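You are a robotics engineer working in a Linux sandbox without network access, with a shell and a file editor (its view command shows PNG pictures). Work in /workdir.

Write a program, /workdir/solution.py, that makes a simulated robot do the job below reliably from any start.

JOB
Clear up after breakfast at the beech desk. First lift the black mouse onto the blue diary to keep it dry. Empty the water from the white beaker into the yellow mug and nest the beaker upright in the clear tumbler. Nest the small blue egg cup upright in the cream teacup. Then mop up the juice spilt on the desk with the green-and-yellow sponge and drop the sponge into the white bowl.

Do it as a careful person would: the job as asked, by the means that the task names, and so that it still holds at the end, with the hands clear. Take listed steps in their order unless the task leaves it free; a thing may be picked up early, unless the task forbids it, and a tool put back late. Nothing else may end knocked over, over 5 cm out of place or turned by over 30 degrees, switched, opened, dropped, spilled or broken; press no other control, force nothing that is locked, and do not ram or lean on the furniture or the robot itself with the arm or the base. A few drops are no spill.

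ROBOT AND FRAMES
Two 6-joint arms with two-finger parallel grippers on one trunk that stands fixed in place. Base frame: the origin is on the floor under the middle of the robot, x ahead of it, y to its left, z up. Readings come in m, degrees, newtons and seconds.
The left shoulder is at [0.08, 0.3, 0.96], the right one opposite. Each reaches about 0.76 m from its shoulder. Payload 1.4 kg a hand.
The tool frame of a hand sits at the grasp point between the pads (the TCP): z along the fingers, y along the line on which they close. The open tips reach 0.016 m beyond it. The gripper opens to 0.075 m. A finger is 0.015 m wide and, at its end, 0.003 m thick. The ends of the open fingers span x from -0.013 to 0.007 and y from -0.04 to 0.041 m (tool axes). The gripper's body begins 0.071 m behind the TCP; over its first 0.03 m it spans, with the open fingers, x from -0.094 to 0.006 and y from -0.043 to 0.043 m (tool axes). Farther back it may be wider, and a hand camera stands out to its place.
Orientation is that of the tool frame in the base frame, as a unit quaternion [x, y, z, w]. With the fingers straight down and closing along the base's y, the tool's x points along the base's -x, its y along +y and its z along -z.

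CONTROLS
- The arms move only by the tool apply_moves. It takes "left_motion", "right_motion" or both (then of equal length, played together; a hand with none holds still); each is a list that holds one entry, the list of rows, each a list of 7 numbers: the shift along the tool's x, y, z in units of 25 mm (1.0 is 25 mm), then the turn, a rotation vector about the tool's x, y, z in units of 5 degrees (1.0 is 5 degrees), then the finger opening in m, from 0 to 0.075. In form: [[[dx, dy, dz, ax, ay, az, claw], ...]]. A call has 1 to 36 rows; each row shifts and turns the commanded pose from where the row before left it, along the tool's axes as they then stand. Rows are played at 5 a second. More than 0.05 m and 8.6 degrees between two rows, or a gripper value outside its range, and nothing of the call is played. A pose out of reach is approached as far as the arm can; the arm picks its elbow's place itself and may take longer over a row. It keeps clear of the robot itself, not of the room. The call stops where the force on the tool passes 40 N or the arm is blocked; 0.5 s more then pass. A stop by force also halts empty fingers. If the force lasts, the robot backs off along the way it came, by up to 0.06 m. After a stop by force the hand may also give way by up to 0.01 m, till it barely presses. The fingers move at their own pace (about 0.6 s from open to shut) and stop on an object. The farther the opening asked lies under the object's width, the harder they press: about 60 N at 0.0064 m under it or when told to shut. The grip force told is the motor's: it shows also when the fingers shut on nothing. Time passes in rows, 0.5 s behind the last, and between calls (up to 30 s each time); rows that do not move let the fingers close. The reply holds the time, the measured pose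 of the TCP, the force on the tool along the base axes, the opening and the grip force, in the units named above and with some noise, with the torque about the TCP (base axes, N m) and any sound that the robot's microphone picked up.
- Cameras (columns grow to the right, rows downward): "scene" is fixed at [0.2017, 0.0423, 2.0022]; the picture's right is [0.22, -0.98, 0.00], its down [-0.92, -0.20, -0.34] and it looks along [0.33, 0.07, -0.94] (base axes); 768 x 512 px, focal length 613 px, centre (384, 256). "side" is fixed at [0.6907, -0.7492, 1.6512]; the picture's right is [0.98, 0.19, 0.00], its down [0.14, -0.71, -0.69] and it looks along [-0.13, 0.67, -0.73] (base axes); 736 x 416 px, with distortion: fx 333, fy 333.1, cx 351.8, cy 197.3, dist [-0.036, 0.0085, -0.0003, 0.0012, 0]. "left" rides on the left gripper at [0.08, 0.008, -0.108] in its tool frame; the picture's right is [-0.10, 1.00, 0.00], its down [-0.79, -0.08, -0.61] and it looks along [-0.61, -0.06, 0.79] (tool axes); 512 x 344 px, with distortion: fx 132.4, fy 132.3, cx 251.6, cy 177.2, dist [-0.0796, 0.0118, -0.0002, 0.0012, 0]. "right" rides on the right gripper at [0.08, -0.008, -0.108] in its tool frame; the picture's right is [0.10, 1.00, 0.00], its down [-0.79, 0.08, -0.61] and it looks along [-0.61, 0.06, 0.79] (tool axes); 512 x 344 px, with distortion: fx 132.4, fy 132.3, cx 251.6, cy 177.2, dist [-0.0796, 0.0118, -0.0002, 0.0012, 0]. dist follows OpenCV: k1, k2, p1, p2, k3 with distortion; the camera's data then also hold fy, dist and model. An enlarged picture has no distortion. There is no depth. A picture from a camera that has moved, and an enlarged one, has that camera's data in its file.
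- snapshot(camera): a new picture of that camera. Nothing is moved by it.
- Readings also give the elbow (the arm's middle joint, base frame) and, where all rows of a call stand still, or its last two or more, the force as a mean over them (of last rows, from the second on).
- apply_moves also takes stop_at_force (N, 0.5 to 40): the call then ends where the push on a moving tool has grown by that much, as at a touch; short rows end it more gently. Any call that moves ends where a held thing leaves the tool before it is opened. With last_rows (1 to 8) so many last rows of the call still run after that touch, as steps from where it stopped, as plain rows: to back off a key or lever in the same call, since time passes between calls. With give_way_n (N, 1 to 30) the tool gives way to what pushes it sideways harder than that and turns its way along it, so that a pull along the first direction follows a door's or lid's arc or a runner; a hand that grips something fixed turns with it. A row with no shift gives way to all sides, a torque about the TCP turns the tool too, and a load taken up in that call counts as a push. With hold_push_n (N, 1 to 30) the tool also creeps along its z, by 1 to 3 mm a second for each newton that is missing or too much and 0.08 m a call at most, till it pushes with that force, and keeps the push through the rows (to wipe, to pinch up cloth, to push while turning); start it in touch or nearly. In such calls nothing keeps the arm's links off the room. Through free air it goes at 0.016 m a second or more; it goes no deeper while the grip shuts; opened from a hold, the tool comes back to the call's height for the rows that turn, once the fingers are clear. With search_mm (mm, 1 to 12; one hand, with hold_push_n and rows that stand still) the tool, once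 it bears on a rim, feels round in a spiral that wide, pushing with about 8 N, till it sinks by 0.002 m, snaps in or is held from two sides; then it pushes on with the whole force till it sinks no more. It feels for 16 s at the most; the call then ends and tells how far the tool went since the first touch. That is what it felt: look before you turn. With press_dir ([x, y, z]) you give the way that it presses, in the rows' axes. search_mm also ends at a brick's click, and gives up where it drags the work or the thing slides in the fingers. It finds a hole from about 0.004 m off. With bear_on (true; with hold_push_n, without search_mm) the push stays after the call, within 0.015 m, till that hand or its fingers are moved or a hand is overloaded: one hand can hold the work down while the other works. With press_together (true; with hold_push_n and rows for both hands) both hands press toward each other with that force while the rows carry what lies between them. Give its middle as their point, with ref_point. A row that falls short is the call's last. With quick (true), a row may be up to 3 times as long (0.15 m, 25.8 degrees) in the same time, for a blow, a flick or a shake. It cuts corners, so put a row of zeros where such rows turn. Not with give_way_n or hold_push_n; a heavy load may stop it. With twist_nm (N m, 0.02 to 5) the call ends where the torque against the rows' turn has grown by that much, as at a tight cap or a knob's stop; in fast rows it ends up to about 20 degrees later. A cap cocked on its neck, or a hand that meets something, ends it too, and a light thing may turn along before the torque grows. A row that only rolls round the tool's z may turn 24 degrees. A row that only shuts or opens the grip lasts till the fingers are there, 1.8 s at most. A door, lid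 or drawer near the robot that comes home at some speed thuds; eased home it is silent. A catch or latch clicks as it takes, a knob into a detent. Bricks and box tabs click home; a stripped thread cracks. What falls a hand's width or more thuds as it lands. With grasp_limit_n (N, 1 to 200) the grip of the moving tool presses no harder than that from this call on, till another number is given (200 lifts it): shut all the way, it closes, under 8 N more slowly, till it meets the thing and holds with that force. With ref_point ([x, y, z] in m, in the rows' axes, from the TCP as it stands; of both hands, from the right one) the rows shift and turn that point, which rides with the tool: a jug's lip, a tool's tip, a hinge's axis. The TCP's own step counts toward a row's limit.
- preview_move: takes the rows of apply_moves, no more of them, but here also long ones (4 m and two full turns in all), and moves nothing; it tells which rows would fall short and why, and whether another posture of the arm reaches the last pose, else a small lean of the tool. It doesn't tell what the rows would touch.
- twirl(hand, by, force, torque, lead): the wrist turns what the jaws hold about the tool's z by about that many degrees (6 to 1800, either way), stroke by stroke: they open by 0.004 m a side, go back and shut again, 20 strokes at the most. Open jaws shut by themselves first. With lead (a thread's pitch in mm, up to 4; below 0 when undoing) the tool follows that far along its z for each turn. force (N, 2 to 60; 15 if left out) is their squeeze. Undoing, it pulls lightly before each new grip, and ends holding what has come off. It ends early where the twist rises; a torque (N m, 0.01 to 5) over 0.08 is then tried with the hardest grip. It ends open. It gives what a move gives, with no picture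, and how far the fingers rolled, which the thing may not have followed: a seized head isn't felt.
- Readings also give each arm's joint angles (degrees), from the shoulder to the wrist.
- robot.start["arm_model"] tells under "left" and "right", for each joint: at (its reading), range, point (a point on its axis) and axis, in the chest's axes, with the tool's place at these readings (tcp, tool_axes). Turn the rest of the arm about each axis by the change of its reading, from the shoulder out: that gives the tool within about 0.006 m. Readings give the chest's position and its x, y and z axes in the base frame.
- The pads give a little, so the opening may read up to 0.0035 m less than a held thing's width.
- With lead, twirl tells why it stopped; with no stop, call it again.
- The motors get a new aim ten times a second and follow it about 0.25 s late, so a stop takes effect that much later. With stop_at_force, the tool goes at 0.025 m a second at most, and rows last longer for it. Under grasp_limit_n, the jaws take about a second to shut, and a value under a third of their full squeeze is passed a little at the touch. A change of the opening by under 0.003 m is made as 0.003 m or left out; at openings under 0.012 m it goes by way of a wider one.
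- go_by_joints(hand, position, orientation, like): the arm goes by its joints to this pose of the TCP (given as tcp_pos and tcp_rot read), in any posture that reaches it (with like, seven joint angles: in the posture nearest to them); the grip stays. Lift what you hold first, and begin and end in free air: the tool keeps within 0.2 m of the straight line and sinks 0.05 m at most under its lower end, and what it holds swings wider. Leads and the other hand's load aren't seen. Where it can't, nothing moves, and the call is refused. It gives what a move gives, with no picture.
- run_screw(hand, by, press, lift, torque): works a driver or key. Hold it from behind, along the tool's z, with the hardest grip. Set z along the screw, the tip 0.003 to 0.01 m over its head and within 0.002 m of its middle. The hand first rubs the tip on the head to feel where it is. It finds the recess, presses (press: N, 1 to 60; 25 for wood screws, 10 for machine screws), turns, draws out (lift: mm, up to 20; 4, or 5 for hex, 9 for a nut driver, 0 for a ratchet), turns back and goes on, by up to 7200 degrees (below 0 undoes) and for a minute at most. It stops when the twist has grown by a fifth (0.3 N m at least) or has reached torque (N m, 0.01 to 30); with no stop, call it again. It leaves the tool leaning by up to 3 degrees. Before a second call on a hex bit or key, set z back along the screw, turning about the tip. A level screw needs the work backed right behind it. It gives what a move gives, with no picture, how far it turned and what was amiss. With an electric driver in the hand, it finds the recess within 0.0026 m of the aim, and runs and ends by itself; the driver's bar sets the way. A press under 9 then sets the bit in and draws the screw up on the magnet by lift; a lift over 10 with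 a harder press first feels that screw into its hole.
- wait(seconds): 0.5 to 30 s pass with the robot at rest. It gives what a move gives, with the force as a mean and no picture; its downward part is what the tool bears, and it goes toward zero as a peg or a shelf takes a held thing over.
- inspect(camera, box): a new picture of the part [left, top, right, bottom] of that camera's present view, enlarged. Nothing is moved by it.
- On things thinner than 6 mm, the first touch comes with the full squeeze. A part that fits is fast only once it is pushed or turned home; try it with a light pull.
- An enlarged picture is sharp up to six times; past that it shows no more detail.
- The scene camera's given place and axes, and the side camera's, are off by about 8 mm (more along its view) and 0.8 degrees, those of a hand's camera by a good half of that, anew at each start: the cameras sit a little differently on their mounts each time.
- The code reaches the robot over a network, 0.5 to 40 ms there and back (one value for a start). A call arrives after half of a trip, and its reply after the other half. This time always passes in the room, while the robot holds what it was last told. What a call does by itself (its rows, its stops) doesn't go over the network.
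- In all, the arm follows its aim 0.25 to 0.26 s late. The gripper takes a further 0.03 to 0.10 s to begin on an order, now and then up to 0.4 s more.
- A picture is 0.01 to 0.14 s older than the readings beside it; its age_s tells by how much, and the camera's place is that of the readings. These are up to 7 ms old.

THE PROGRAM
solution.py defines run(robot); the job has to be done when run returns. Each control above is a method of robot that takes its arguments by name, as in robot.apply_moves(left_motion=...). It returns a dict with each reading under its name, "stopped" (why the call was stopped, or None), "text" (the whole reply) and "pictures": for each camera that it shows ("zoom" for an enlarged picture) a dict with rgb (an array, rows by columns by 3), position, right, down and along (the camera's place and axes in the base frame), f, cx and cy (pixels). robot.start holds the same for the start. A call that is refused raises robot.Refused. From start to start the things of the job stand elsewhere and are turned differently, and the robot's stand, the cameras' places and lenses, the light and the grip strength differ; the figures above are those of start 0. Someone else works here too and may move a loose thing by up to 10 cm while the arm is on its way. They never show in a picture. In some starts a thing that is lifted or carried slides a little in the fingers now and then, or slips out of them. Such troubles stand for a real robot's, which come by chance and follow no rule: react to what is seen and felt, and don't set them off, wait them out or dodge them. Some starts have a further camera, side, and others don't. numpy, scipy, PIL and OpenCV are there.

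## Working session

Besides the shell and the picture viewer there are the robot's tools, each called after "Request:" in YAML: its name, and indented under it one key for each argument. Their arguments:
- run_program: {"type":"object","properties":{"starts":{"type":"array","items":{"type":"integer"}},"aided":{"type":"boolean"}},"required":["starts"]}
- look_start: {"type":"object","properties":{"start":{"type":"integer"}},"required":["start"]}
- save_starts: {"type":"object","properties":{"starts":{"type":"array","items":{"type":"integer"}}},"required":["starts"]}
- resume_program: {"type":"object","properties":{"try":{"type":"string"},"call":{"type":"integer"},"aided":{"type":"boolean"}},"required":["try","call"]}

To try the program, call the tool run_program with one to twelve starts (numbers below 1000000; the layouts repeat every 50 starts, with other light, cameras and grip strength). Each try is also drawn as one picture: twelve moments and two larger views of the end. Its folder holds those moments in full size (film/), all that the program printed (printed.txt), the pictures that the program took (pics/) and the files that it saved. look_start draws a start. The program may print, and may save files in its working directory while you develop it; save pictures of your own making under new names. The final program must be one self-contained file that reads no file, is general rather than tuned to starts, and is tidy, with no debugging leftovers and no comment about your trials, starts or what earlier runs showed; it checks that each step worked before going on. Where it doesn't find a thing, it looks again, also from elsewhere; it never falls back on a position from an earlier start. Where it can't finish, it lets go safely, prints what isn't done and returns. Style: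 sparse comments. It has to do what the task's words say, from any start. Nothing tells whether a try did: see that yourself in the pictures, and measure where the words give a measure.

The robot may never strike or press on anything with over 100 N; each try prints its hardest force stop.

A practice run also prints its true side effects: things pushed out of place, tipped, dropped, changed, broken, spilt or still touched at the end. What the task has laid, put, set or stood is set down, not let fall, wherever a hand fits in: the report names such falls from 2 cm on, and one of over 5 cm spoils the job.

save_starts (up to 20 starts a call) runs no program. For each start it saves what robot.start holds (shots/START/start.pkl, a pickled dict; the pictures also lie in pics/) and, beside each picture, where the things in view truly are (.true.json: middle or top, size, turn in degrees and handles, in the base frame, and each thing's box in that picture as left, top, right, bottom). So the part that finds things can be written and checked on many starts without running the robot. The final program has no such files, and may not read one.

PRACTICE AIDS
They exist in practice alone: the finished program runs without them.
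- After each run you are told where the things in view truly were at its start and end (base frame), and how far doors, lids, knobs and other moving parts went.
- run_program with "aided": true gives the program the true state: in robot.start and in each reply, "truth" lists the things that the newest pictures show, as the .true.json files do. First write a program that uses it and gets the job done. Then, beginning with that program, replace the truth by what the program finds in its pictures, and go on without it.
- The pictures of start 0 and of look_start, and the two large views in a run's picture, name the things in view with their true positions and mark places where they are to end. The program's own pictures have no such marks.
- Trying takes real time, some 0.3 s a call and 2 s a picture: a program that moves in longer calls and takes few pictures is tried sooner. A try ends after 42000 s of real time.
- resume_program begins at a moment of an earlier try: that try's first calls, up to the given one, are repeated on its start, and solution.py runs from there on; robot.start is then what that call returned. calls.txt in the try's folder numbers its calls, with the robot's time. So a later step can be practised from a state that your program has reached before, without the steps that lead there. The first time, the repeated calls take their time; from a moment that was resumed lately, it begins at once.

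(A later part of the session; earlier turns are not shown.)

```bash
cd /workdir; cat src/g_plan.py
```

```text
# ---------------------------------------------------------------- planning

TIP_HEIGHT = {"mouse": 0.008, "beaker": 0.07, "egg cup": 0.037, "sponge": 0.01}
GRIP_FORCE = {"mouse": 30, "beaker": 30, "egg cup": 20, "sponge": 12}
GRIP_WIDTH = {"mouse": 0.064, "beaker": 0.063, "egg cup": 0.048, "sponge": 0.05}
FLOOR = {"diary": 0.02, "tumbler": 0.012, "teacup": 0.007, "bowl": 0.021, "spot": 0.0}
DROPS = np.r_[0:0.0161:0.002, 0.019, 0.024, 0.03, 0.037]
HOVER = 0.055
PRESS, SLIP, AGAIN = 0.012, 0.88, 25
SHUT, PIVOT = 0.005, np.array([-0.022, 0.007, 0])
TILTS = np.array([0, 15, 30, 45, 60, 75, 90, 106.0])
LIP_SHORT = np.array([0.052, 0.032, 0.02, 0.016, 0.015, 0.014, 0.013, 0.012])
LIP_HIGH = np.array([0.035, 0.05, 0.045, 0.031, 0.022, 0.016, 0.013, 0.012])
RELIEF = 0.009 * ramp(TILTS, 55, 95)
LIPS = np.r_[-90:-29:7.5, 30:91:7.5]
SOLE = np.array([0.038, 0.013])


def grid(*axes):
    return [a.ravel() for a in np.meshgrid(*axes, indexing="ij")]


def tip_drop(R, width=OPEN):
    """How far the fingers reach below the TCP."""
    balls, fingers = hand_points(width, 1)
    return np.max(balls[:fingers, 3] - R[..., 2, :] @ balls[:fingers, :3].T, -1)


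def in_hand(thing, p, R):
    axes = about(2, bearing(np.cross(R[:, 1], UP))) if thing.name in CUPS else thing.R
    return thing.moved(R.T @ (thing.p - p), R.T @ axes)


def hand_pose(held, p, R):
    """The tool's poses that put the held thing at these poses."""
    axes = R @ held.R.T
    return p - axes @ held.p, axes


def centred(hand, thing, p, R):
    """Shifts poses along the closing line till both open fingers keep as far from the thing, and tells how far."""
    balls, fingers = hand_points(OPEN, hand.side)
    gaps = gap(thing, p[:, None] + balls[:fingers, :3] @ R.swapaxes(1, 2)) - balls[:fingers, 3]
    first, second = gaps.reshape(len(p), 2, -1).min(2).T
    return p + unit(R[:, :, 1] * [1, 1, 0]) * (first - second)[:, None] / 2, (first + second) / 2


def grips(hand, scene, thing):
    """Ways to take a thing from above, the easiest of each lean: cost, place of the TCP, tool axes."""
    if thing.name in CUPS:
        pitch, bank, heading = grid(np.arange(5, 76, 5.0), [0.0], hand.outward(thing.p) + np.arange(-84, 85, 7))
        cost = 0.5 * ((heading - hand.outward(thing.p)) / 60) ** 2
    else:
        pitch, bank, flip, skew = grid(np.arange(-20, 66, 5.0), np.arange(-10, 11, 5.0), [0, 180], np.arange(-8, 9, 4))
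        heading = thing.yaw + flip + skew
        cost = 2 * (bank / 10) ** 2 + (skew / 8) ** 2
    R = tool(heading, pitch, bank)
    p = thing.p + UP * (tip_drop(R) + TIP_HEIGHT[thing.name] - 0.003 * ramp(np.abs(bank), 0, 10))[:, None]
    if thing.name == "beaker":
        # Held by the fingers' ends, it pours past them.
        p -= level(heading) * 0.007 * ramp(pitch, 20, 50)[:, None]
    elif thing.name not in CUPS:
        p, room = centred(hand, thing, p, R)
        cost += 5 * ramp(room, 0.005, 0.003) ** 2 + NO * (room < 0.003)
    cost += ((pitch - (55 if thing.name == "beaker" else 30)) / 20) ** 2
    for lift, weight in ((HOVER, 0.5), (0, 1), (HOVER / 2, 0.5)):
        ok = cost < NO
        cost[ok] += weight * hand.strain(scene, p[ok] + UP * lift, R[ok], OPEN, touch=[thing.name])
    best = {}
    for k in np.argsort(cost):
        if cost[k] < NO / 2:
            best.setdefault((pitch[k], bank[k]), (float(cost[k]), p[k], R[k]))
    return list(best.values())


def placing(hand, scene, held, host, near=None):
    """The easiest way to stand the held thing on or in its host: cost, and the tool's poses over it and there."""
    spot = host.p + UP * FLOOR[host.name]
    shifts = [0.0]
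    if host.name == "diary":
        shifts = np.arange(-0.02, 0.051, 0.01)
    yaw, short, shift = grid(np.arange(0, 360, 6.0), DROPS if host.name in CUPS else [0.0], shifts)
    along = host.R[:, 0] * np.sign(host.R[:, 0] @ scene.edge[1])
    spots = spot + along * shift[:, None]
    p, R = hand_pose(held, spots + UP * short[:, None], about(2, yaw))
    lift = host.top[2] + 0.02 - spot[2] - short
    cost = 6 * (short / 0.015) ** 2 + ((shift - 0.015 * (host.name == "diary")) / 0.04) ** 2
    cost += 0.5 * (wrap(np.degrees(np.arctan2(-R[:, 0, 1], R[:, 1, 1])) - hand.outward(spot)) / 60) ** 2
    if host.name == "diary":
        cost += 6 * np.sin(np.radians(yaw - host.yaw)) ** 2
    if near is not None:
        cost += 20 * norm(R[:, :, 1] - near[:, 1])
    width = GRIP_WIDTH[held.name]
    cost += 0.5 * hand.strain(scene, p + UP * lift[:, None], R, width, held)
    ok = cost < NO / 2
    if ok.any():
        cost[ok] += hand.strain(scene, p[ok], R[ok], min(width + 0.006, OPEN), hollow=[host.name], wanted=(0.004, 0.02, 1))
    k = np.argmin(cost)
    return float(cost[k]), (p[k] + UP * lift[k], R[k]), (p[k], R[k]), float(short[k])


def pour_poses(held, mug, toward, lip, extra):
    """The tool's poses as the beaker tips toward a heading over a point of its rim, which stays by the mug."""
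    toward, lip = np.asarray(toward)[..., None], np.asarray(lip)[..., None]
    R = about(2, toward) @ about(1, TILTS) @ about(2, -lip)
    spot = mug.top - level(toward) * LIP_SHORT[:, None] + UP * (LIP_HIGH + extra)[..., None]
    rim = level(lip) * held.radius + UP * held.height
    return hand_pose(held, spot - (R @ rim[..., None])[..., 0], R)


def pouring(hand, scene, held, mug):
    """The easiest way to empty the held beaker into the mug: cost, and the arguments for pour_poses."""
    toward, lip = grid(np.arange(0, 360, 10.0), LIPS)
    ok = hand.joints(*pour_poses(held, mug, toward, lip, 0))[1].min(1) > 0
    if not ok.any():
        return NO, None
    toward, lip, extras = toward[ok], lip[ok], np.array([0, 0.008, 0.016, 0.026, 0.04, 0.06])
    costs = np.array([hand.strain(scene, *pour_poses(held, mug, toward, lip, extra), GRIP_WIDTH["beaker"], held,
                                  wanted=(0.012, 0.018, 0.008)) + (extra / np.where(TILTS > 20, 0.025, 0.06)) ** 2
                      for extra in extras])
    total = costs.min(0).mean(1) + costs.min(0).max(1) + np.interp(np.abs(lip), [30, 45, 60, 70, 80, 90], [1, 0, 1, 3.5, 14, 35])
    k = np.argmin(total)
    return float(total[k]), (toward[k], lip[k], extras[costs[:, k].argmin(0)])


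def best_grip(hand, scene, thing, later, to_beat=NO / 2):
    """The grip that is easiest together with what comes later: cost, place of the TCP, tool axes."""
    best = to_beat, None, None
    others = scene.without(thing.name)
    for cost, p, R in grips(hand, scene, thing):
        if cost < best[0]:
            cost += later(hand, others, in_hand(thing, p, R))
            best = min(best, (cost, p, R), key=lambda grip: grip[0])
    return best


def free_spots(scene, thing, spots, yaws):
    """How far the thing would keep from the others and from the desk's edge at these places."""
    points = spots[:, None] + surface_points(thing.name) @ about(2, yaws).swapaxes(1, 2)
    return np.minimum(scene.gaps(points, [thing.name]).min(1), (spots - scene.edge[0]) @ scene.edge[1] - 0.035)


def presses(hand, scene, thing, opening):
    """Ways to set the fingertips on top of a thing: their costs, places of the TCP and tool axes."""
    pitch, skew = grid(np.arange(10, 71, 5.0), np.arange(-180, 180, 7.5))
    R = tool(thing.yaw + skew, pitch)
    toe = 0.015 * R[:, :, 2] + 0.003 * R[:, :, 0]
    p = thing.p - toe * [1, 1, 0] + UP * (thing.height + tip_drop(R))[:, None]
    sideways = opening / 2 * np.abs(np.cos(np.radians(skew)))
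    cost = 2 * hand.strain(scene, p + UP * 0.03, R, opening, touch=[thing.name]) + ((pitch - 30) / 30) ** 2
    cost += 3 * ramp(sideways, 0.012, 0.02) ** 2 + NO * (sideways > 0.02)
    return cost[cost < NO], p[cost < NO], R[cost < NO]


def crowding(scene, thing, spots, yaws):
    """The cost of pushing a thing past the others, along ways given step by step."""
    room = np.array([free_spots(scene, thing, *step) for step in zip(spots, yaws)])
    least = np.minimum.accumulate(room[1:])
    return 8 * np.maximum(1 - least / 0.025, 0) ** 2 + NO * (least < np.minimum(room[0], 0.012) - 0.002)


def prospect(hand, scene, thing, later):
    """The cost of taking a thing from a new place; where that is high, it is the lower the nearer and straighter it lies."""
    crosswise = wrap(hand.outward(thing.p) - thing.yaw, 180)
    again = AGAIN + (crosswise / 30) ** 2 + max(norm((thing.p - hand.chain.base)[:2]) - 0.55, 0) / 0.01
    return best_grip(hand, scene.adding(thing), thing, later, again)[0]


def dragging(hand, scene, thing, later, to_beat):
    """A way to turn and draw a soft thing, pressed with the fingertips, to where it is easier to take.

    Returns the cost, the opening and the tool's poses, the first of them clear of the thing.
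    """
    others, outward = scene.without(thing.name), hand.outward(thing.p)
    crosswise = wrap(outward - thing.yaw, 180)
    twist, near, aside = grid(np.arange(-75, 76, 15.0), [0, 0.02, 0.04, 0.07, 0.1], np.arange(-0.06, 0.061, 0.03))
    shift = level(outward + 90) * aside[:, None] - level(outward) * near[:, None]
    steps = np.linspace(0, 1, 9)
    cost = (twist / 60) ** 2 + norm(shift) / 0.05
    cost += crowding(scene, thing, thing.p + shift * steps[:, None, None], thing.yaw + twist * steps[:, None])[-1]
    guess = cost + (wrap(crosswise - twist, 180) / 30) ** 2 + norm((thing.p + shift - hand.chain.base)[:, :2]) / 0.02
    options = [(opening, *presses(hand, scene, thing, opening)) for opening in (0.056, 0.03)]

    best = to_beat, None, None
    for k in np.argsort(guess)[:90]:
        turns, then = about(2, twist[k] * steps), None
        for opening, start, p, R in options:
            total = cost[k] + start + (opening < 0.04) * (1 + (twist[k] / 20) ** 2)
            worth = total < best[0]
            if not worth.any():
                continue
            places = thing.p + shift[k] * steps[:, None] + np.einsum("sij,nj->nsi", turns, p[worth] - thing.p)
            axes = turns @ R[worth][:, None]
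            total = total[worth] + hand.strain(others, places - UP * 0.006, axes, opening, wanted=(0.016, 0.035, 1)).max(1)
            i = np.argmin(total)
            if total[i] < best[0] and then is None:
                there = thing.moved(thing.p + SLIP * shift[k], about(2, SLIP * twist[k]) @ thing.R)
                then = prospect(hand, scene, there, later)
            if then is not None and total[i] + then < best[0]:
                poses = [(places[i, 0] + UP * PRESS, axes[i, 0]), *zip(places[i] - UP * PRESS, axes[i])]
                best = total[i] + then, opening, poses
    return best


def fingers_beside(hand, mouse, angle, R):
    """Places of the TCP where shut fingers just touch the mouse at an angle of its outline, how far short of
    that point their tips stay, and the direction away from it."""
    half = PIECES[mouse.name][0].max(0) * [1, 1, 0]
    balls, fingers = hand_points(SHUT, hand.side)
    out, standoffs = mouse.R @ unit(half[[1, 0, 2]] * level(angle)), np.arange(0, 0.021, 0.002)
    p = mouse.p + mouse.R @ (half * level(angle)) + UP * (0.009 + tip_drop(R, SHUT))[:, None] - 0.014 * R[:, :, 2] * [1, 1, 0]
    tips = p[:, None] + balls[:fingers, :3] @ R.swapaxes(1, 2)
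    clear = np.array([(gap(mouse, tips + out * standoff) - balls[:fingers, 3]).min(1) > 0 for standoff in standoffs])
    short = np.where(clear.any(0), standoffs[clear.argmax(0)], 1.0)
    return p + out * short[:, None], short, out


def turning(hand, scene, thing, later, to_beat):
    """A way to turn the mouse, with shut fingers that push one end round. Returns what dragging returns."""
    outward, twists, best = hand.outward(thing.p), np.arange(0, 91, 10.0), (to_beat, None, None)
    for angle, sense in ((45.0, -1), (135.0, 1), (-45.0, 1), (-135.0, -1)):
        heading, pitch, roll = grid(np.arange(-45, 46, 7.5), np.arange(20, 71, 5.0), np.arange(-90, 91, 30))
        R = tool(outward + heading, pitch) @ about(2, roll)
        ease = ((pitch - 30) / 30) ** 2 + (roll / 90) ** 2 + 0.5 * (heading / 60) ** 2
        p, _, out = fingers_beside(hand, thing, angle, R)
        paths = (p + out * 0.009)[:, None]
        cost = ease + hand.strain(scene, paths + UP * [[0], [0.035]], R[:, None], SHUT, touch=[thing.name]).max(1)
        pivot = thing.p + thing.R @ (PIVOT * np.sign(level(angle)))
        stages = [thing.moved(pivot + T @ (thing.p - pivot), T @ thing.R) for T in about(2, sense * twists)]
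        crowded = crowding(scene, thing, [stage.p[None] for stage in stages], [[stage.yaw] for stage in stages])[:, 0]
        then, pushes_away = [], out @ level(outward) < 0
        for k, stage in enumerate(stages):
            paths, R, ease, cost = (part[cost < best[0]] for part in (paths, R, ease, cost))
            if not len(R):
                break
            p, short, out = fingers_beside(hand, stage, angle, R)
            paths = np.concatenate([paths, p[:, None]], 1)
            cost = np.maximum(cost, ease + (short / 0.01) ** 2 + hand.strain(scene.adding(stage), p, R, SHUT, touch=[thing.name]))
            then.append(prospect(hand, scene, stage, later))
            then[k] += 15 * (then[k] > AGAIN and pushes_away)
            if k > 1:
                # The fingers slide along it a little, so it turns less than they do.
                total = cost.min() + crowded[k - 1] + k / 6 + np.interp(k * np.array([0.75, 0.88, 1]), range(k + 1), then).mean()
                i = np.argmin(cost)
                if total < best[0]:
                    best = total, SHUT, [(place, R[i]) for place in (*paths[i], p[i] + out * 0.004)]
    return best


def taking(hand, scene, thing, later, may_nudge=True):
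    """The easier of a grip and a nudge: the cost, then the grip's pose or else the nudge's opening and poses."""
    cost, p, R = best_grip(hand, scene, thing, later)
    if may_nudge and cost > 7 and thing.name not in CUPS and norm((thing.p - hand.chain.base)[:2]) < 0.8:
        easier, opening, poses = (turning if thing.name == "mouse" else dragging)(hand, scene, thing, later, cost - 1)
        if poses:
            return easier, None, (opening, poses)
    return cost, (p, R), None


def parking_spot(hand, scene, held, toward, avoid):
    """A free spot on the desk, near one point and clear of others, where the hand can stand what it holds."""
    x, y = grid(np.arange(0.06, 0.2, 0.015), np.arange(-0.6, 0.6, 0.015))
    spots = scene.edge[0] + scene.edge[1] * x[:, None] + np.cross(UP, scene.edge[1]) * y[:, None]
    room = scene.gaps(spots + UP * 0.015) - held.radius
    if len(avoid):
        room = np.minimum(room, norm(spots[:, None] - avoid).min(1) - held.radius)
    costs = 30 * norm(spots - toward) + 10 * ramp(room, 0.06, 0.015) ** 2 + NO * (room < 0.015)
    costs += NO * (norm((spots - hand.chain.base)[:, :2]) > 0.64)
    best = NO / 2, None
    for k in np.argsort(costs)[:30]:
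        if costs[k] < best[0]:
            spot = Thing("spot", spots[k])
            best = min(best, (costs[k] + placing(hand, scene, held, spot)[0], spot), key=lambda pair: pair[0])
    return best[1]


def lane_strokes(flat, lanes, stops, cost):
    """Covers points lane by lane from one side: the cost, and each stroke's lane and its first and last stop."""
    runs = [(i, run[cost[i, run] <= 3]) for i in range(len(lanes))
            for run in np.split(np.arange(len(stops)), np.flatnonzero(cost[i] > 3))]
    left, total, found = np.ones(len(flat), bool), 0.0, []
    while left.any() and len(found) < 3:
        options, urge = [], np.exp((flat[left, 0].min() - flat[:, 0]) / 0.02)
        for i, run in runs:
            under = left & (np.abs(flat[:, 0] - lanes[i]) < SOLE[0]) & (len(run) > 0)
            if under.any():
                under &= (flat[:, 1] > stops[run[0]] - SOLE[1]) & (flat[:, 1] < stops[run[-1]] + SOLE[1])
            if under.any():
                ends = np.sort([flat[under, 1].min() + SOLE[1] / 2, flat[under, 1].max() - SOLE[1] / 2])
                ends = np.clip(np.round((ends - stops[0]) / (stops[1] - stops[0])).astype(int), run[0], run[-1])
                effort = cost[i, ends[0]:ends[1] + 1].max() / 3 + ((lanes[i] - flat[:, 0].mean()) / 0.03) ** 2
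                options.append((effort - 60 * urge[under].sum() / urge[left].sum(), effort, under, (i, ends)))
        if not options:
            break
        _, effort, under, stroke = min(options, key=lambda option: option[0])
        left, total = left & ~under, total + effort + 1.5
        found.append(stroke)
    return total + 60 * left.mean(), found


def strokes(hand, scene, wet):
    """Strokes across the held sponge's width that cover the wet points: its axes, and its places at their ends."""
    best = NO, None, []
    for yaw in np.arange(0, 360, 15.0):
        R = about(2, yaw)
        flat = (wet @ R)[:, :2]
        lanes, stops = (np.arange(low - 0.8 * half, high + half, 0.005) for low, high, half in zip(flat.min(0), flat.max(0), SOLE))
        places = np.stack(np.broadcast_arrays(lanes[:, None], stops, DESK), -1) @ R.T
        p, axes = hand_pose(hand.held, places, R)
        if hand.joints(p.mean((0, 1)), axes)[1] < 0:
            continue
        cost = hand.strain(scene, p + UP * 0.02, axes, hand.width, hand.held, wanted=(0.018, 0.025, 0.018))
        cost = np.maximum(cost, hand.strain(scene, p, axes, hand.width, wanted=(0.012, 0.025, 1)))
        cost += 3 * ramp((places - scene.edge[0]) @ scene.edge[1], 0.03, 0) ** 2
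        total, found = lane_strokes(flat, lanes, stops, cost)
        total += (wrap(bearing(np.cross(axes[:, 1], UP)) - hand.outward(wet.mean(0))) / 50) ** 2
        ends = [sorted(places[stroke], key=lambda end: end @ scene.edge[1]) for stroke in found]
        best = min(best, (total, R, ends), key=lambda plan: plan[0])
    return best[1:]
```

```bash
cd /workdir; cat src/b_shapes.py src/e_survey.py
```

```text
# ---------------------------------------------------------------- the things

def lathe(profile, n=72):
    ring = level(np.arange(n) * 360 / n)
    return np.concatenate([ring * r + UP * z for r, z in profile])


def slab(length, width, low, high, corner=0.0):
    arcs = [level(np.linspace(a, a + 90, 5)) * corner
            + np.sign(level(a + 45.0)) * [length / 2 - corner, width / 2 - corner, 0]
            for a in (0, 90, 180, 270)]
    edge = np.concatenate([np.r_[arc, np.linspace(arc[-1], after[0], 12)[1:-1]]
                           for arc, after in zip(arcs, arcs[1:] + arcs[:1])])
    return np.concatenate([edge + UP * z for z in (low, high)])


def pebble(length, width, middle, half_height):
    a = np.radians(np.linspace(-60, 88, 17))
    return lathe(zip(np.cos(a), middle + half_height * np.sin(a))) * [length / 2, width / 2, 1]


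def fingertip(side):
    levels = [(0.016, -0.002, 0.0018), (0.015, -0.006, 0.0025), (0.012, -0.0102, 0.0032), (0.006, -0.0165, 0.0042),
              (0.0, -0.021, 0.0052), (-0.008, -0.027, 0.007)]
    return np.array([point for z, far, thick in levels
                     for point in ([0.0045, 0, z], [0.0045, side * thick, z], [far, 0, z])])


PROFILES = {
    "beaker": [[(0.0268, 0.0), (0.0278, 0.003), (0.0322, 0.089), (0.0315, 0.09)]],
    "mug": [[(0.0355, 0.0), (0.0385, 0.006), (0.0395, 0.094), (0.0383, 0.095)]],
    "tumbler": [[(0.034, 0.0), (0.0398, 0.092)]],
    "egg cup": [[(0.012, 0.024), (0.018, 0.03), (0.0228, 0.04), (0.0248, 0.061), (0.0244, 0.062)],
                [(0.0208, 0.0), (0.02, 0.003), (0.0093, 0.012)]],
    "teacup": [[(0.0222, 0.0), (0.0315, 0.012), (0.0398, 0.028), (0.0424, 0.045), (0.0438, 0.061), (0.0428, 0.062)]],
    "bowl": [[(0.036, 0.0), (0.053, 0.016), (0.0655, 0.035), (0.0728, 0.052), (0.075, 0.067), (0.0738, 0.068)]],
}
PIECES = {name: [lathe(p) for p in parts] for name, parts in PROFILES.items()}
PIECES["mouse"] = [pebble(0.112, 0.065, 0.02, 0.019)]
PIECES["diary"] = [slab(0.21, 0.0992, 0.0, 0.02, 0.001)]
PIECES["sponge"] = [slab(0.093, 0.063, 0.0, 0.032, 0.007)]
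PIECES["spot"] = [np.zeros((1, 3))]
PIECES["finger-"], PIECES["finger+"] = [fingertip(-1)], [fingertip(1)]
TUMBLER_RIM = 0.0385
WALL = 0.003
HANDLE = {"mug": 0.078, "teacup": 0.07}
HUE = {"beaker": "white", "mug": "yellow", "tumbler": None, "egg cup": "blue", "teacup": "white", "bowl": "white",
       "mouse": "black", "diary": "blue", "sponge": "green", "finger-": "black", "finger+": "black"}
COLOUR = {**HUE, "mug": "yellow cup", "egg cup": "blue cup", "sponge": "foam"}


class Thing:
    """A thing's pose: the middle of its foot, and its axes."""

    def __init__(self, name, p, R=None):
        self.name = name
        self.p = np.array(p, float)
        self.R = np.eye(3) if R is None else np.array(R)
        self.height = max(piece[:, 2].max() for piece in PIECES[name])
        self.radius = max(norm(piece[:, :2]).max() for piece in PIECES[name])
        self.handle = None

    @property
    def yaw(self):
        return bearing(self.R[:, 0])

    @property
    def top(self):
        return self.p + self.R[:, 2] * self.height

    def pieces(self):
        return [piece @ self.R.T + self.p for piece in PIECES[self.name]]

    def handle_piece(self):
        if self.handle is None:
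            return []
        corners = [[x, y, z] for x in (0.03, HANDLE[self.name]) for y in (-0.007, 0.007) for z in (0.015, self.height - 0.005)]
        return [corners @ about(2, self.handle).T + self.p]

    def moved(self, p=None, R=None, handle=True):
        twin = Thing(self.name, self.p if p is None else p, self.R if R is None else R)
        twin.handle = self.handle if handle else None
        return twin


def outside(*excess):
    """Distance from a block, given how far a point lies beyond each pair of its faces."""
    excess = np.stack(np.broadcast_arrays(*excess))
    return np.sqrt(np.sum(np.maximum(excess, 0) ** 2, 0)) + np.minimum(excess.max(0), 0)


def gap(thing, points, hollow=False):
    """How far the points are from a standing thing."""
    x, y, z = np.moveaxis((points - thing.p) @ thing.R, -1, 0)
    above = z - thing.height
    if thing.name not in PROFILES:
        a, b = PIECES[thing.name][0].max(0)[:2]
        if thing.name != "mouse":
            return outside(np.abs(x) - a, np.abs(y) - b, above)
        half = np.array([a, b, thing.height / 2])
        scaled = np.stack([x, y, np.maximum(z - half[2], 0)], -1) / half
        return norm(scaled) * (norm(scaled) - 1) / (norm(scaled / half) + 1e-9)
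    radii, heights = np.array(PROFILES[thing.name][0]).T
    beyond = np.hypot(x, y) - (thing.radius if thing.name == "egg cup" else np.interp(z, heights, radii))
    distance = outside(np.abs(beyond + WALL / 2) - WALL / 2 if hollow else beyond, above)
    if thing.handle is not None:
        x, y, _ = np.moveaxis((points - thing.p) @ about(2, thing.handle), -1, 0)
        reach = (HANDLE[thing.name] - thing.radius) / 2
        distance = np.minimum(distance, outside(np.abs(x - thing.radius - reach) - reach, np.abs(y) - 0.007, above + 0.005))
    return distance


# ---------------------------------------------------------------- the desk from above

AREA = np.array([[0.9, 0.84, DESK], [0.36, -0.84, DESK]])
NAMES = ("diary", "bowl", "teacup", "mug", "tumbler", "beaker", "egg cup", "mouse", "sponge")
CUPS = NAMES[1:7]
CLUTTER_HEIGHT = 0.04
FAR = 0.85


def flattened(view, lift=0.0, pixel=0.001):
    """A view redrawn as if its camera looked straight down on the desk."""
    place = view.p + UP * lift
    f = (place[2] - DESK) / pixel
    size = tuple(np.round((AREA[0] - AREA[1])[1::-1] / pixel).astype(int))
    centre = (AREA[0] - place)[1::-1] / pixel
    rays = view.R.T @ np.array([[0, -1, centre[1]], [-1, 0, centre[0]], [0, 0, -f]])
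    warp = np.array([[view.f, 0, view.centre[0]], [0, view.f, view.centre[1]], [0, 0, 1]]) @ rays
    shown = cv2.blur(np.pad(1 - view.hidden[3:-3, 3:-3], 3), (5, 5))
    rgb, shown = (cv2.warpPerspective(image, warp, size, flags=cv2.INTER_LINEAR | cv2.WARP_INVERSE_MAP)
                  for image in (view.raw, shown))
    ahead = rays[2, 0] * np.arange(size[0]) + rays[2, 1] * np.arange(size[1])[:, None] + rays[2, 2] > 0
    picture = dict(rgb=rgb, f=f, cx=centre[0] + 0.5, cy=centre[1] + 0.5, position=place,
                   right=[0, -1, 0], down=[-1, 0, 0], along=[0, 0, -1])
    return picture, (shown * ahead).astype(np.float32)


def plan_view(views, lift=0.0):
    """Views from one place joined into one that looks straight down; later ones lie on top of the first."""
    joined, shown = flattened(views[0], lift)
    for view in views[1:]:
        picture, weight = flattened(view, lift)
        if weight.sum() > 100:
            rgb, weight = picture["rgb"], weight[..., None]
            gain = (joined["rgb"] * weight).sum((0, 1)) / (rgb * weight).sum((0, 1))
            joined["rgb"] += (np.minimum(rgb * gain, 255) - joined["rgb"]) * weight
    view = View(joined)
    view.hidden[shown < 0.5] = 1
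    return view


def peaks(score, count, apart):
    score, found = score.copy(), []
    for _ in range(count):
        _, value, _, at = cv2.minMaxLoc(score)
        found.append((value, at))
        cv2.circle(score, at, apart, -1, -1)
    return found


class Finder:
    """Looks for things in a plan view."""

    STEP = 2

    def __init__(self, view):
        self.view = view
        small = self.shrink(view.rgb)
        dx, dy = (cv2.Sobel(small, -1, *order) / 4 / (0.5 * norm(small)[..., None] + 40) for order in ((1, 0), (0, 1)))
        strength = (dx * dx + dy * dy).sum(-1) + 0.07 ** 2
        self.edges = (dx * dx - dy * dy).sum(-1) / strength, 2 * (dx * dy).sum(-1) / strength
        self.like = {name: self.shrink(like * (1 - view.hidden)) for name, like in view.like.items()}

    def shrink(self, image):
        return cv2.resize(image, None, fx=1 / self.STEP, fy=1 / self.STEP, interpolation=cv2.INTER_AREA)

    def grid(self, z, extent):
        pixel = self.STEP * (self.view.p[2] - z) / self.view.f
        n = int(extent / pixel) + 1
        down, right = np.mgrid[-n:n + 1, -n:n + 1].astype(np.float32) * pixel
        return -down, -right

    def mean(self, image, kernel):
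        return cv2.filter2D(image, -1, kernel.astype(np.float32) / kernel.sum(), borderType=cv2.BORDER_CONSTANT)

    def place(self, at, z, foot):
        return self.view.on_plane((np.array(at) + 0.5) * self.STEP - 0.5, z) * [1, 1, 0] + UP * foot

    def cups(self, name, foot):
        cup = Thing(name, UP * foot)
        x, y = self.grid(cup.top[2], cup.radius + 0.02)
        r = np.hypot(x, y) + 1e-6
        ring = np.exp(-0.5 * ((r - cup.radius + 0.001) / 0.0015) ** 2)
        kernels = (y * y - x * x) / r ** 2, 2 * x * y / r ** 2
        score = sum(cv2.filter2D(e, -1, (ring * k / ring.sum()).astype(np.float32)) for e, k in zip(self.edges, kernels))
        if name != "tumbler":
            score *= ramp(self.mean(self.like["white"], r < cup.radius - 0.003), 0.0, 0.4)
        if name in ("mug", "egg cup"):
            coloured = ramp(self.mean(self.like[HUE[name]], r < cup.radius + 0.015), -0.01, 0.05)
            # Seen from right above, a cup shows none of its colour.
            score *= np.maximum(coloured, 0.7 * ramp(score, 0.72, 0.84))
        return [(value, Thing(name, self.place(at, cup.top[2], foot))) for value, at in peaks(score, 5, 12) if value > 0.12]

    def blocks(self, name, foot):
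        half = PIECES[name][0].max(0)
        z = foot + half[2] * (0.5 if name == "mouse" else 1)
        x, y = self.grid(z, norm(half[:2]) + 0.01)
        scores, yaws = [], np.arange(0, 180, 7.5 if name == "diary" else 15)
        for yaw in yaws:
            c, s, _ = level(yaw)
            a, b = np.abs(c * x + s * y), np.abs(c * y - s * x)
            inner, outer = ((np.hypot if name == "mouse" else np.maximum)(a / (half[0] + m), b / (half[1] + m)) < 1
                            for m in (0, 0.009))
            kernel = inner / inner.sum() - (outer & ~inner) / (outer & ~inner).sum()
            scores.append(cv2.filter2D(self.like[HUE[name]], -1, kernel.astype(np.float32)))
        best = np.argmax(scores, 0)
        return [(value, Thing(name, self.place(at, z, foot), about(2, yaws[best[at[::-1]]])))
                for value, at in peaks(np.max(scores, 0), 3, 25) if value > 0.2]

    def tries(self, name, foot=DESK):
        return (self.cups if name in CUPS else self.blocks)(name, foot)

    def confirm(self, thing, others=()):
        """Fits the thing to the picture and tells how well it lies there."""
        yaw = 0 if thing.name in CUPS else 0.2
        fit(self.view, [thing, *others], {thing.name: [0.01, 0.01, 0, 0, 0, yaw]}, reaches=(9, 6, 4, 3), only=thing.name)
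        share, size = agreement(self.view, [thing, *others], thing.name).get(thing.name, (0, 0))
        return share * min(1, size / 20)

    def find(self, name, others, to_beat=0.0):
        """The likeliest place of a thing that stands on the desk, apart from the others."""
        found = [(self.confirm(thing, others) + 0.3 * value, thing) for value, thing in self.tries(name)
                 if value > to_beat and all(gap(other, thing.p + UP * 0.01) > 0.012 for other in others)]
        score, thing = max(found, key=lambda pair: pair[0], default=(0, None))
        return thing if score > 0.62 else None

    def guest(self, name, host):
        """How plainly the thing stands on or in its host, and the thing there."""
        for value, thing in self.tries(name, host.p[2] + FLOOR[host.name]) if host else ():
            x, y, _ = np.abs((thing.p - host.p) @ host.R)
            inside = x < 0.08 and y < 0.035 if host.name == "diary" else np.hypot(x, y) < host.radius - 0.6 * thing.radius
            if inside and value > 0.3:
                return value, thing
        return 0.0, None

    def handle(self, cup, things):
        angles = np.arange(0, 360, 4.0)
        points = cup.p + level(angles)[:, None] * (cup.radius + np.linspace(0.008, 0.022, 5))[:, None]
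        bodies = self.covered([thing.moved(handle=False) for thing in things], 2)
        like = self.view.like[HUE[cup.name]] * (1 - bodies) + 0.25 * bodies
        score = sum(sample(like, self.view.project(points + UP * cup.height * part)).mean(1) for part in (0.4, 0.6, 0.8))
        beside = np.maximum(np.roll(score, 6), np.roll(score, -6))
        return float(angles[np.argmax(score + np.roll(score, 1) + np.roll(score, -1) - 2 * beside)])

    def covered(self, things, margin):
        mask = np.zeros_like(self.view.hidden)
        for thing in things:
            for piece in thing.pieces() + thing.handle_piece():
                paint(self.view, mask, piece)
        return cv2.dilate(mask, disc(margin))

    def height_error(self, things):
        """By how much the camera is higher than given, from the sizes of the things."""
        rows = []
        for name, (P, g, offset, plain) in measure(self.view, things, 4).items():
            if name in ("diary", "bowl", "teacup", "mug", "beaker"):
                lever = np.sum(g * (P - P.mean(0)) * [1, 1, 0], 1)
                shifts = np.c_[g[:, :2]] * np.sqrt(plain)[:, None]
                both = np.c_[lever, offset] * np.sqrt(plain)[:, None]
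                rows.append(both - shifts @ np.linalg.lstsq(shifts, both, rcond=None)[0])
        lever, offset = np.concatenate(rows + [[[100.0, 0.0]]]).T
        return -float(lever @ offset / (lever @ lever)) * (self.view.p[2] - DESK)

    def front_edge(self):
        """A point of the desk's front edge, and the level direction from it onto the desk."""
        x, heading = (grid.ravel() for grid in np.meshgrid(np.arange(AREA[1, 0], 0.62, 0.001), np.arange(-10, 10, 0.25)))
        middle, inward = np.c_[x, 0 * x, DESK + 0 * x], level(heading)
        points = middle[:, None] + np.cross(UP, inward)[:, None] * np.linspace(-0.55, 0.6, 24)[:, None]
        step = self.view.like["wood"] * np.log(self.view.rgb[..., 1] + 20)
        inside, beyond = (sample(step, self.view.project(points + inward[:, None] * d)) for d in (0.002, -0.002))
        k = np.argmax((inside - beyond).mean(1))
        return middle[k], inward[k]

    def on_desk(self, edge, margin):
        down, right = np.indices(self.view.hidden.shape)
        return (self.view.on_plane(np.dstack([right, down]), DESK) - edge[0]) @ edge[1] > margin

    def clutter(self, things, edge):
        """Distance from whatever else stands on the desk."""
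        other = (self.view.like["wood"] < 0.3) & (self.covered(things, 9) < 0.5) & self.on_desk(edge, 0.03)
        other = cv2.morphologyEx((other & (self.view.hidden < 0.5)).astype(np.uint8), cv2.MORPH_OPEN, disc(5))
        return cv2.distanceTransform(1 - other, cv2.DIST_L2, 5) * (self.view.p[2] - DESK) / self.view.f

    def wet(self, things, edge):
        """Patches of the desk within a grey line, as a liquid has at its rim: their points, and how like a puddle each is."""
        bare = (self.view.like["wood"] > 0.3) & (self.covered(things, 3) < 0.5) & self.on_desk(edge, 0.002)
        bare = cv2.morphologyEx((bare & (self.view.hidden < 0.5)).astype(np.uint8), cv2.MORPH_CLOSE, disc(1))
        inner = cv2.erode(bare, disc(3)) > 0
        if not inner.any():
            return []
        depth = cv2.GaussianBlur(np.log((self.view.rgb[..., 0] + 4) / (self.view.rgb[..., 2] + 4)), (0, 0), 0.9)
        line = cv2.morphologyEx(depth, cv2.MORPH_BLACKHAT, disc(5)) * inner
        grain = max(np.percentile(line[inner], 85), 0.012)
        count, labels = cv2.connectedComponents(cv2.dilate((line > 1.8 * grain).astype(np.uint8), disc(2)))
        patches = []
        for k in np.flatnonzero(np.bincount(labels[line > 3 * grain], minlength=count)[1:] > 8) + 1:
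            hull = cv2.convexHull(cv2.findNonZero((labels == k).astype(np.uint8)))
            patch, likeness = cv2.fillConvexPoly(np.zeros_like(bare), hull, 1), 0.0
            inward = cv2.distanceTransform(patch, cv2.DIST_L2, 3)
            rim, core = inner & (inward > 1) & (inward < 5), inner & (inward > 12)
            around = inner & (cv2.dilate(patch, np.ones((21, 21))) > patch)
            if rim.any() and core.any() and around.any():
                lined = np.mean(labels[rim] > 0) - 2 * np.mean(labels[core] > 0)
                likeness = lined * ramp(np.median(depth[core]) - np.median(depth[around]), 0.01, 0.05)
            patches.append((self.desk_points(patch), likeness))
        return patches

    def desk_points(self, mask):
        down, right = np.nonzero(mask[::3, ::3])
        return self.view.on_plane(3 * np.c_[right, down], DESK)

    def puddle(self, patches, things):
        """The patch that is most like a puddle, with what things may hide of it."""
        scores = [likeness * min(len(points), 700) * (points[:, 0].mean() < 0.78) for points, likeness in patches]
        if max(scores, default=0) < 100:
            return None
        middle = patches[np.argmax(scores)][0].mean(0)
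        points = np.concatenate([points for points, _ in patches if norm(points.mean(0) - middle) < 0.06])
        middle, radius = cv2.minEnclosingCircle(points[:, :2].astype(np.float32))
        hidden = self.desk_points(self.covered(things, 6))
        hidden = hidden[norm(hidden[:, :2] - middle) < radius]
        for thing in things:
            hidden = hidden[gap(thing, hidden) > 0.008]
        mask = np.zeros_like(self.view.hidden)
        paint(self.view, mask, np.r_[points, hidden])
        return self.desk_points(mask)


class Scene:
    """What stands where."""

    def __init__(self):
        self.things = {}
        self.hosts = {}
        self.view = self.edge = self.clutter = None

    def without(self, name):
        rest = copy.copy(self)
        rest.things = {other: thing for other, thing in self.things.items() if other != name}
        return rest

    def adding(self, thing):
        more = copy.copy(self)
        more.things = {**self.things, thing.name: thing}
        return more

    def clutter_gap(self, points):
        flat = points.reshape(-1, 3) * [1, 1, 0] + UP * DESK
        right, down = np.clip(np.round(self.view.project(flat)), 0, self.view.size - 1).astype(int).T
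        return outside(self.clutter[down, right].reshape(points.shape[:-1]) - 0.001, points[..., 2] - DESK - CLUTTER_HEIGHT)

    def gaps(self, points, skip=(), hollow=()):
        """How far the points are from everything but the desk top."""
        least = np.minimum(self.clutter_gap(points), FAR - points[..., 0])
        for name, thing in self.things.items():
            if name not in skip:
                near = norm(points - thing.p) < thing.radius + thing.height + 0.06
                if near.any():
                    least[near] = np.minimum(least[near], gap(thing, points[near], name in hollow))
        return least

    def desk_gaps(self, points):
        return outside(points[..., 2] - DESK, (self.edge[0] - points) @ self.edge[1])
```

```bash
cd /workdir; cat lib/tail.py; cat exp/e7.py; ls runs/019_start7 | head -20; cat build.py
```

```text
# ===== dev harness =====
import pickle, time, traceback, sys, os
np.set_printoptions(precision=1,suppress=True,linewidth=200)
_L=open('log.txt','w'); _N=[0]; _T=[0.]
def log(*a): print('%6.1f'%_T[0],*a,file=_L,flush=True)
def hpb(R):
    h=np.degrees(np.arctan2(-R[0,1],R[1,1])); L=about(2,-h)@R@DOWN; return np.array([h,np.degrees(np.arctan2(-L[0,2],L[0,0])),np.degrees(np.arcsin(R[2,1]))])
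def _draw(view,things):
    img=np.clip(view.rgb*1.3,0,255).astype(np.uint8)[...,::-1].copy(); img[view.hidden>.5,0]=np.minimum(img[view.hidden>.5,0].astype(int)+40,255)
    for t in things:
        P=tumbler_lines(view,t)[0] if t.name=='tumbler' else outline(view,t)[0]
        for u in view.project(P): cv2.circle(img,tuple(np.round(u*4).astype(int)),3,(255,0,255),-1,shift=2)
    return img
_ag=agreement; _last=[]
def agreement(view,things,only=None):
    r=_ag(view,things,only)
    if only is None and view.size[0]<900: _last.append((_draw(view,things),r))
    return r
def _wrap(cls,name,before=None,after=None):
    f=getattr(cls,name)
    def g(self,*a,**k):
        st=before(self,*a,**k) if before else None
        try: r=f(self,*a,**k); return r
        finally:
            if after: after(self,st,*a,**k)
    setattr(cls,name,g)
def _lb(job,hand,focus=None,*a,**k): _last.clear(); return hand.pose,(job.scene.things[focus].p if focus in job.scene.things else None),hand.held
def _la(job,st,hand,focus=None,*a,**k):
    _N[0]+=1; (p0,R0),f0,h0=st; p,R=hand.pose
    if _last: cv2.imwrite('look%03d.jpg'%_N[0],np.minimum(_last[0][0],_last[-1][0])//2+np.maximum(_last[0][0],_last[-1][0])//2 if len(_last)>1 else _last[0][0])
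    s='look%03d %s d%s r%s'%(_N[0],hand.name[0],(p-p0)*1000,np.degrees(turn_of(R@R0.T)))
    if f0 is not None and focus in job.scene.things: s+=' f%s'%((job.scene.things[focus].p-f0)[:2]*1000)
    if h0 is not None and hand.held: 
        o=lambda h:h.p-h.R[:,2]*(h.p@h.R[:,2]); s+=' held%s%s w%.1f'%(-(hand.held.R.T@hand.held.p)*1000,np.degrees(turn_of(hand.held.R@h0.R.T)),hand.width*1000)
    log(s,' '.join('%s:%.2f/%d'%(n[:3],a,b) for _,r in _last for n,(a,b) in r.items() if b>15))
_wrap(Job,'look',_lb,_la)
def _ma(hand,st,*poses,**k):
    p,R=hand.pose; log('  move',hand.name[0],len(poses),poses[-1][0]*1000,hpb(poses[-1][1]),'err',(p-poses[-1][0])*1000,'%.1f'%np.degrees(norm(turn_of(R.T@poses[-1][1]))),'F',np.array(hand.reading[hand.name+'_contact_force']))
_wrap(Hand,'move',None,_ma)
_wrap(Hand,'grip',None,lambda h,st,o,*a,**k:log('  grip',h.name[0],'%.1f -> %.1f F %.1f'%(o*1000,h.width*1000,h.reading[h.name+'_gripper_force'])))
def _sa(job,st):
    _N[0]+=1; sc=job.scene
    if sc.view is None: return
    im=_draw(sc.view,list(sc.things.values()))
    if job.wet is not None:
        for u in sc.view.project(job.wet): im[int(round(u[1])),int(round(u[0]))]=(255,255,0)
    cv2.imwrite('survey%03d.jpg'%_N[0],im)
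    log('survey%03d'%_N[0],list(sc.hosts),'wet',None if job.wet is None else len(job.wet),'missing',[n for n in NAMES if n not in sc.things],' '.join('%s(%.0f,%.0f%s)'%(n[:3],*t.p[:2]*1000,'' if n in CUPS else ',%.0f'%t.yaw) for n,t in sc.things.items()))
_wrap(Job,'survey',None,_sa)
for _n in ('nudge','grasp','put','pour','mop','set_aside','wipe'): _wrap(Job,_n,lambda j,h,*a,_n=_n,**k:log('==',_n,h.name,a[0] if a and isinstance(a[0],str) else getattr(a[0],'name','') if a else ''))
_ti=Trouble.__init__
def _tinit(self,*a): log('!! Trouble',*a); _ti(self,*a)
Trouble.__init__=_tinit
class Spy:
    def __init__(s,r): s.r=r; s.start=r.start; s.Refused=r.Refused; s.pics=[]; s.moves=[]; s.cost={}
    def __getattr__(s,n):
        f=getattr(s.r,n)
        def g(**k):
            t0=time.time(); r=f(**k); c=s.cost.setdefault(n+k.get('camera','')[:1],[0,0]); c[0]+=1; c[1]+=int(time.time()-t0+.5)
            if n not in('inspect','preview_move'): s.moves.append((n,k,{a:b for a,b in r.items() if a not in('pictures','truth')}))
            _T[0]=r.get('time',_T[0]) or _T[0]
            if n in('inspect','snapshot'): s.pics.append((_T[0],_N[0]+1,k,r['pictures'],r.get('truth')))
            for key in r:
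                if 'sound' in key and r[key]: log('SOUND',r[key])
            return r
        return g
def film(job,tag,hand=None,half=0.13,cams=('side','scene')):
    "outside views of the hand"
    p=hand.pose[0] if hand is not None and not isinstance(hand,np.ndarray) else hand
    for c in cams:
        if c in job.robot.start['pictures']:
            v=View(job.robot.start['pictures'][c]); u=v.project(p); d=half*v.f/v.depth(p)
            box=np.clip(np.r_[u-d,u+d],0,np.r_[v.size,v.size]-1)
            try: cv2.imwrite('film_%s_%s.jpg'%(tag,c),job.zoom(c,box)['rgb'][...,::-1])
            except Exception as e: log('film',e)
EXTRA
def run(robot):
    spy=Spy(robot); t0=time.time()
    try: main(Job(spy))
    except Exception: log(traceback.format_exc()); print(traceback.format_exc()[-600:])
    finally: pickle.dump([p for p in spy.pics if p[2]['camera']!='side'],open('pics.pkl','wb')); pickle.dump((spy.moves,{a:b for a,b in robot.start.items() if a!='pictures'}),open('moves.pkl','wb')); log(spy.cost); print('sim %.0f real %.0f'%(_T[0],time.time()-t0))
def main(job):
    n=[0]; nd=Job.nudge
    def nudge(j,hand,name,opening,poses):
        n[0]+=1
        if n[0]>8: raise Hopeless('enough')
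        t=j.scene.things[name]; log('plan nudge',len(poses),'from',poses[0][0]*1000,'to',poses[-1][0]*1000,hpb(poses[0][1]),hpb(poses[-1][1]))
        rise=Hand.rise
        def r(h,*a,**k):
            film(j,'n%d'%n[0],t.p,0.13); Hand.rise=rise; return rise(h,*a,**k)
        Hand.rise=r
        try: return nd(j,hand,name,opening,poses)
        finally: Hand.rise=rise
    Job.nudge=nudge
    ez=Job.easiest
    def easiest(j,scene,name,*a,**k):
        r=ez(j,scene,name,*a,**k); log('easiest',name,'%.1f'%r[0],'grip' if r[1] else 'nudge',r[3].name); return r
    Job.easiest=easiest
    po=Job.pour
    def pour(j,hand,plan): log('pour plan',plan); return po(j,hand,plan)
    Job.pour=pour
    job.run()
calls.txt
film
film.png
log.txt
look003.jpg
look004.jpg
look005.jpg
look007.jpg
look008.jpg
look009.jpg
look010.jpg
look011.jpg
look012.jpg
look013.jpg
look014.jpg
look015.jpg
look016.jpg
look017.jpg
look018.jpg
look019.jpg
import sys,glob
src=''.join(open(f).read() for f in sorted(glob.glob('/workdir/src/*.py')))
if len(sys.argv)>1:
    extra=open(sys.argv[1]).read() if sys.argv[1]!='dev' else 'def main(job): job.run()\n'
    src+=open('/workdir/lib/tail.py').read().replace('EXTRA\n',extra)
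open('/workdir/solution.py','w').write(src); compile(src,'s','exec')
```

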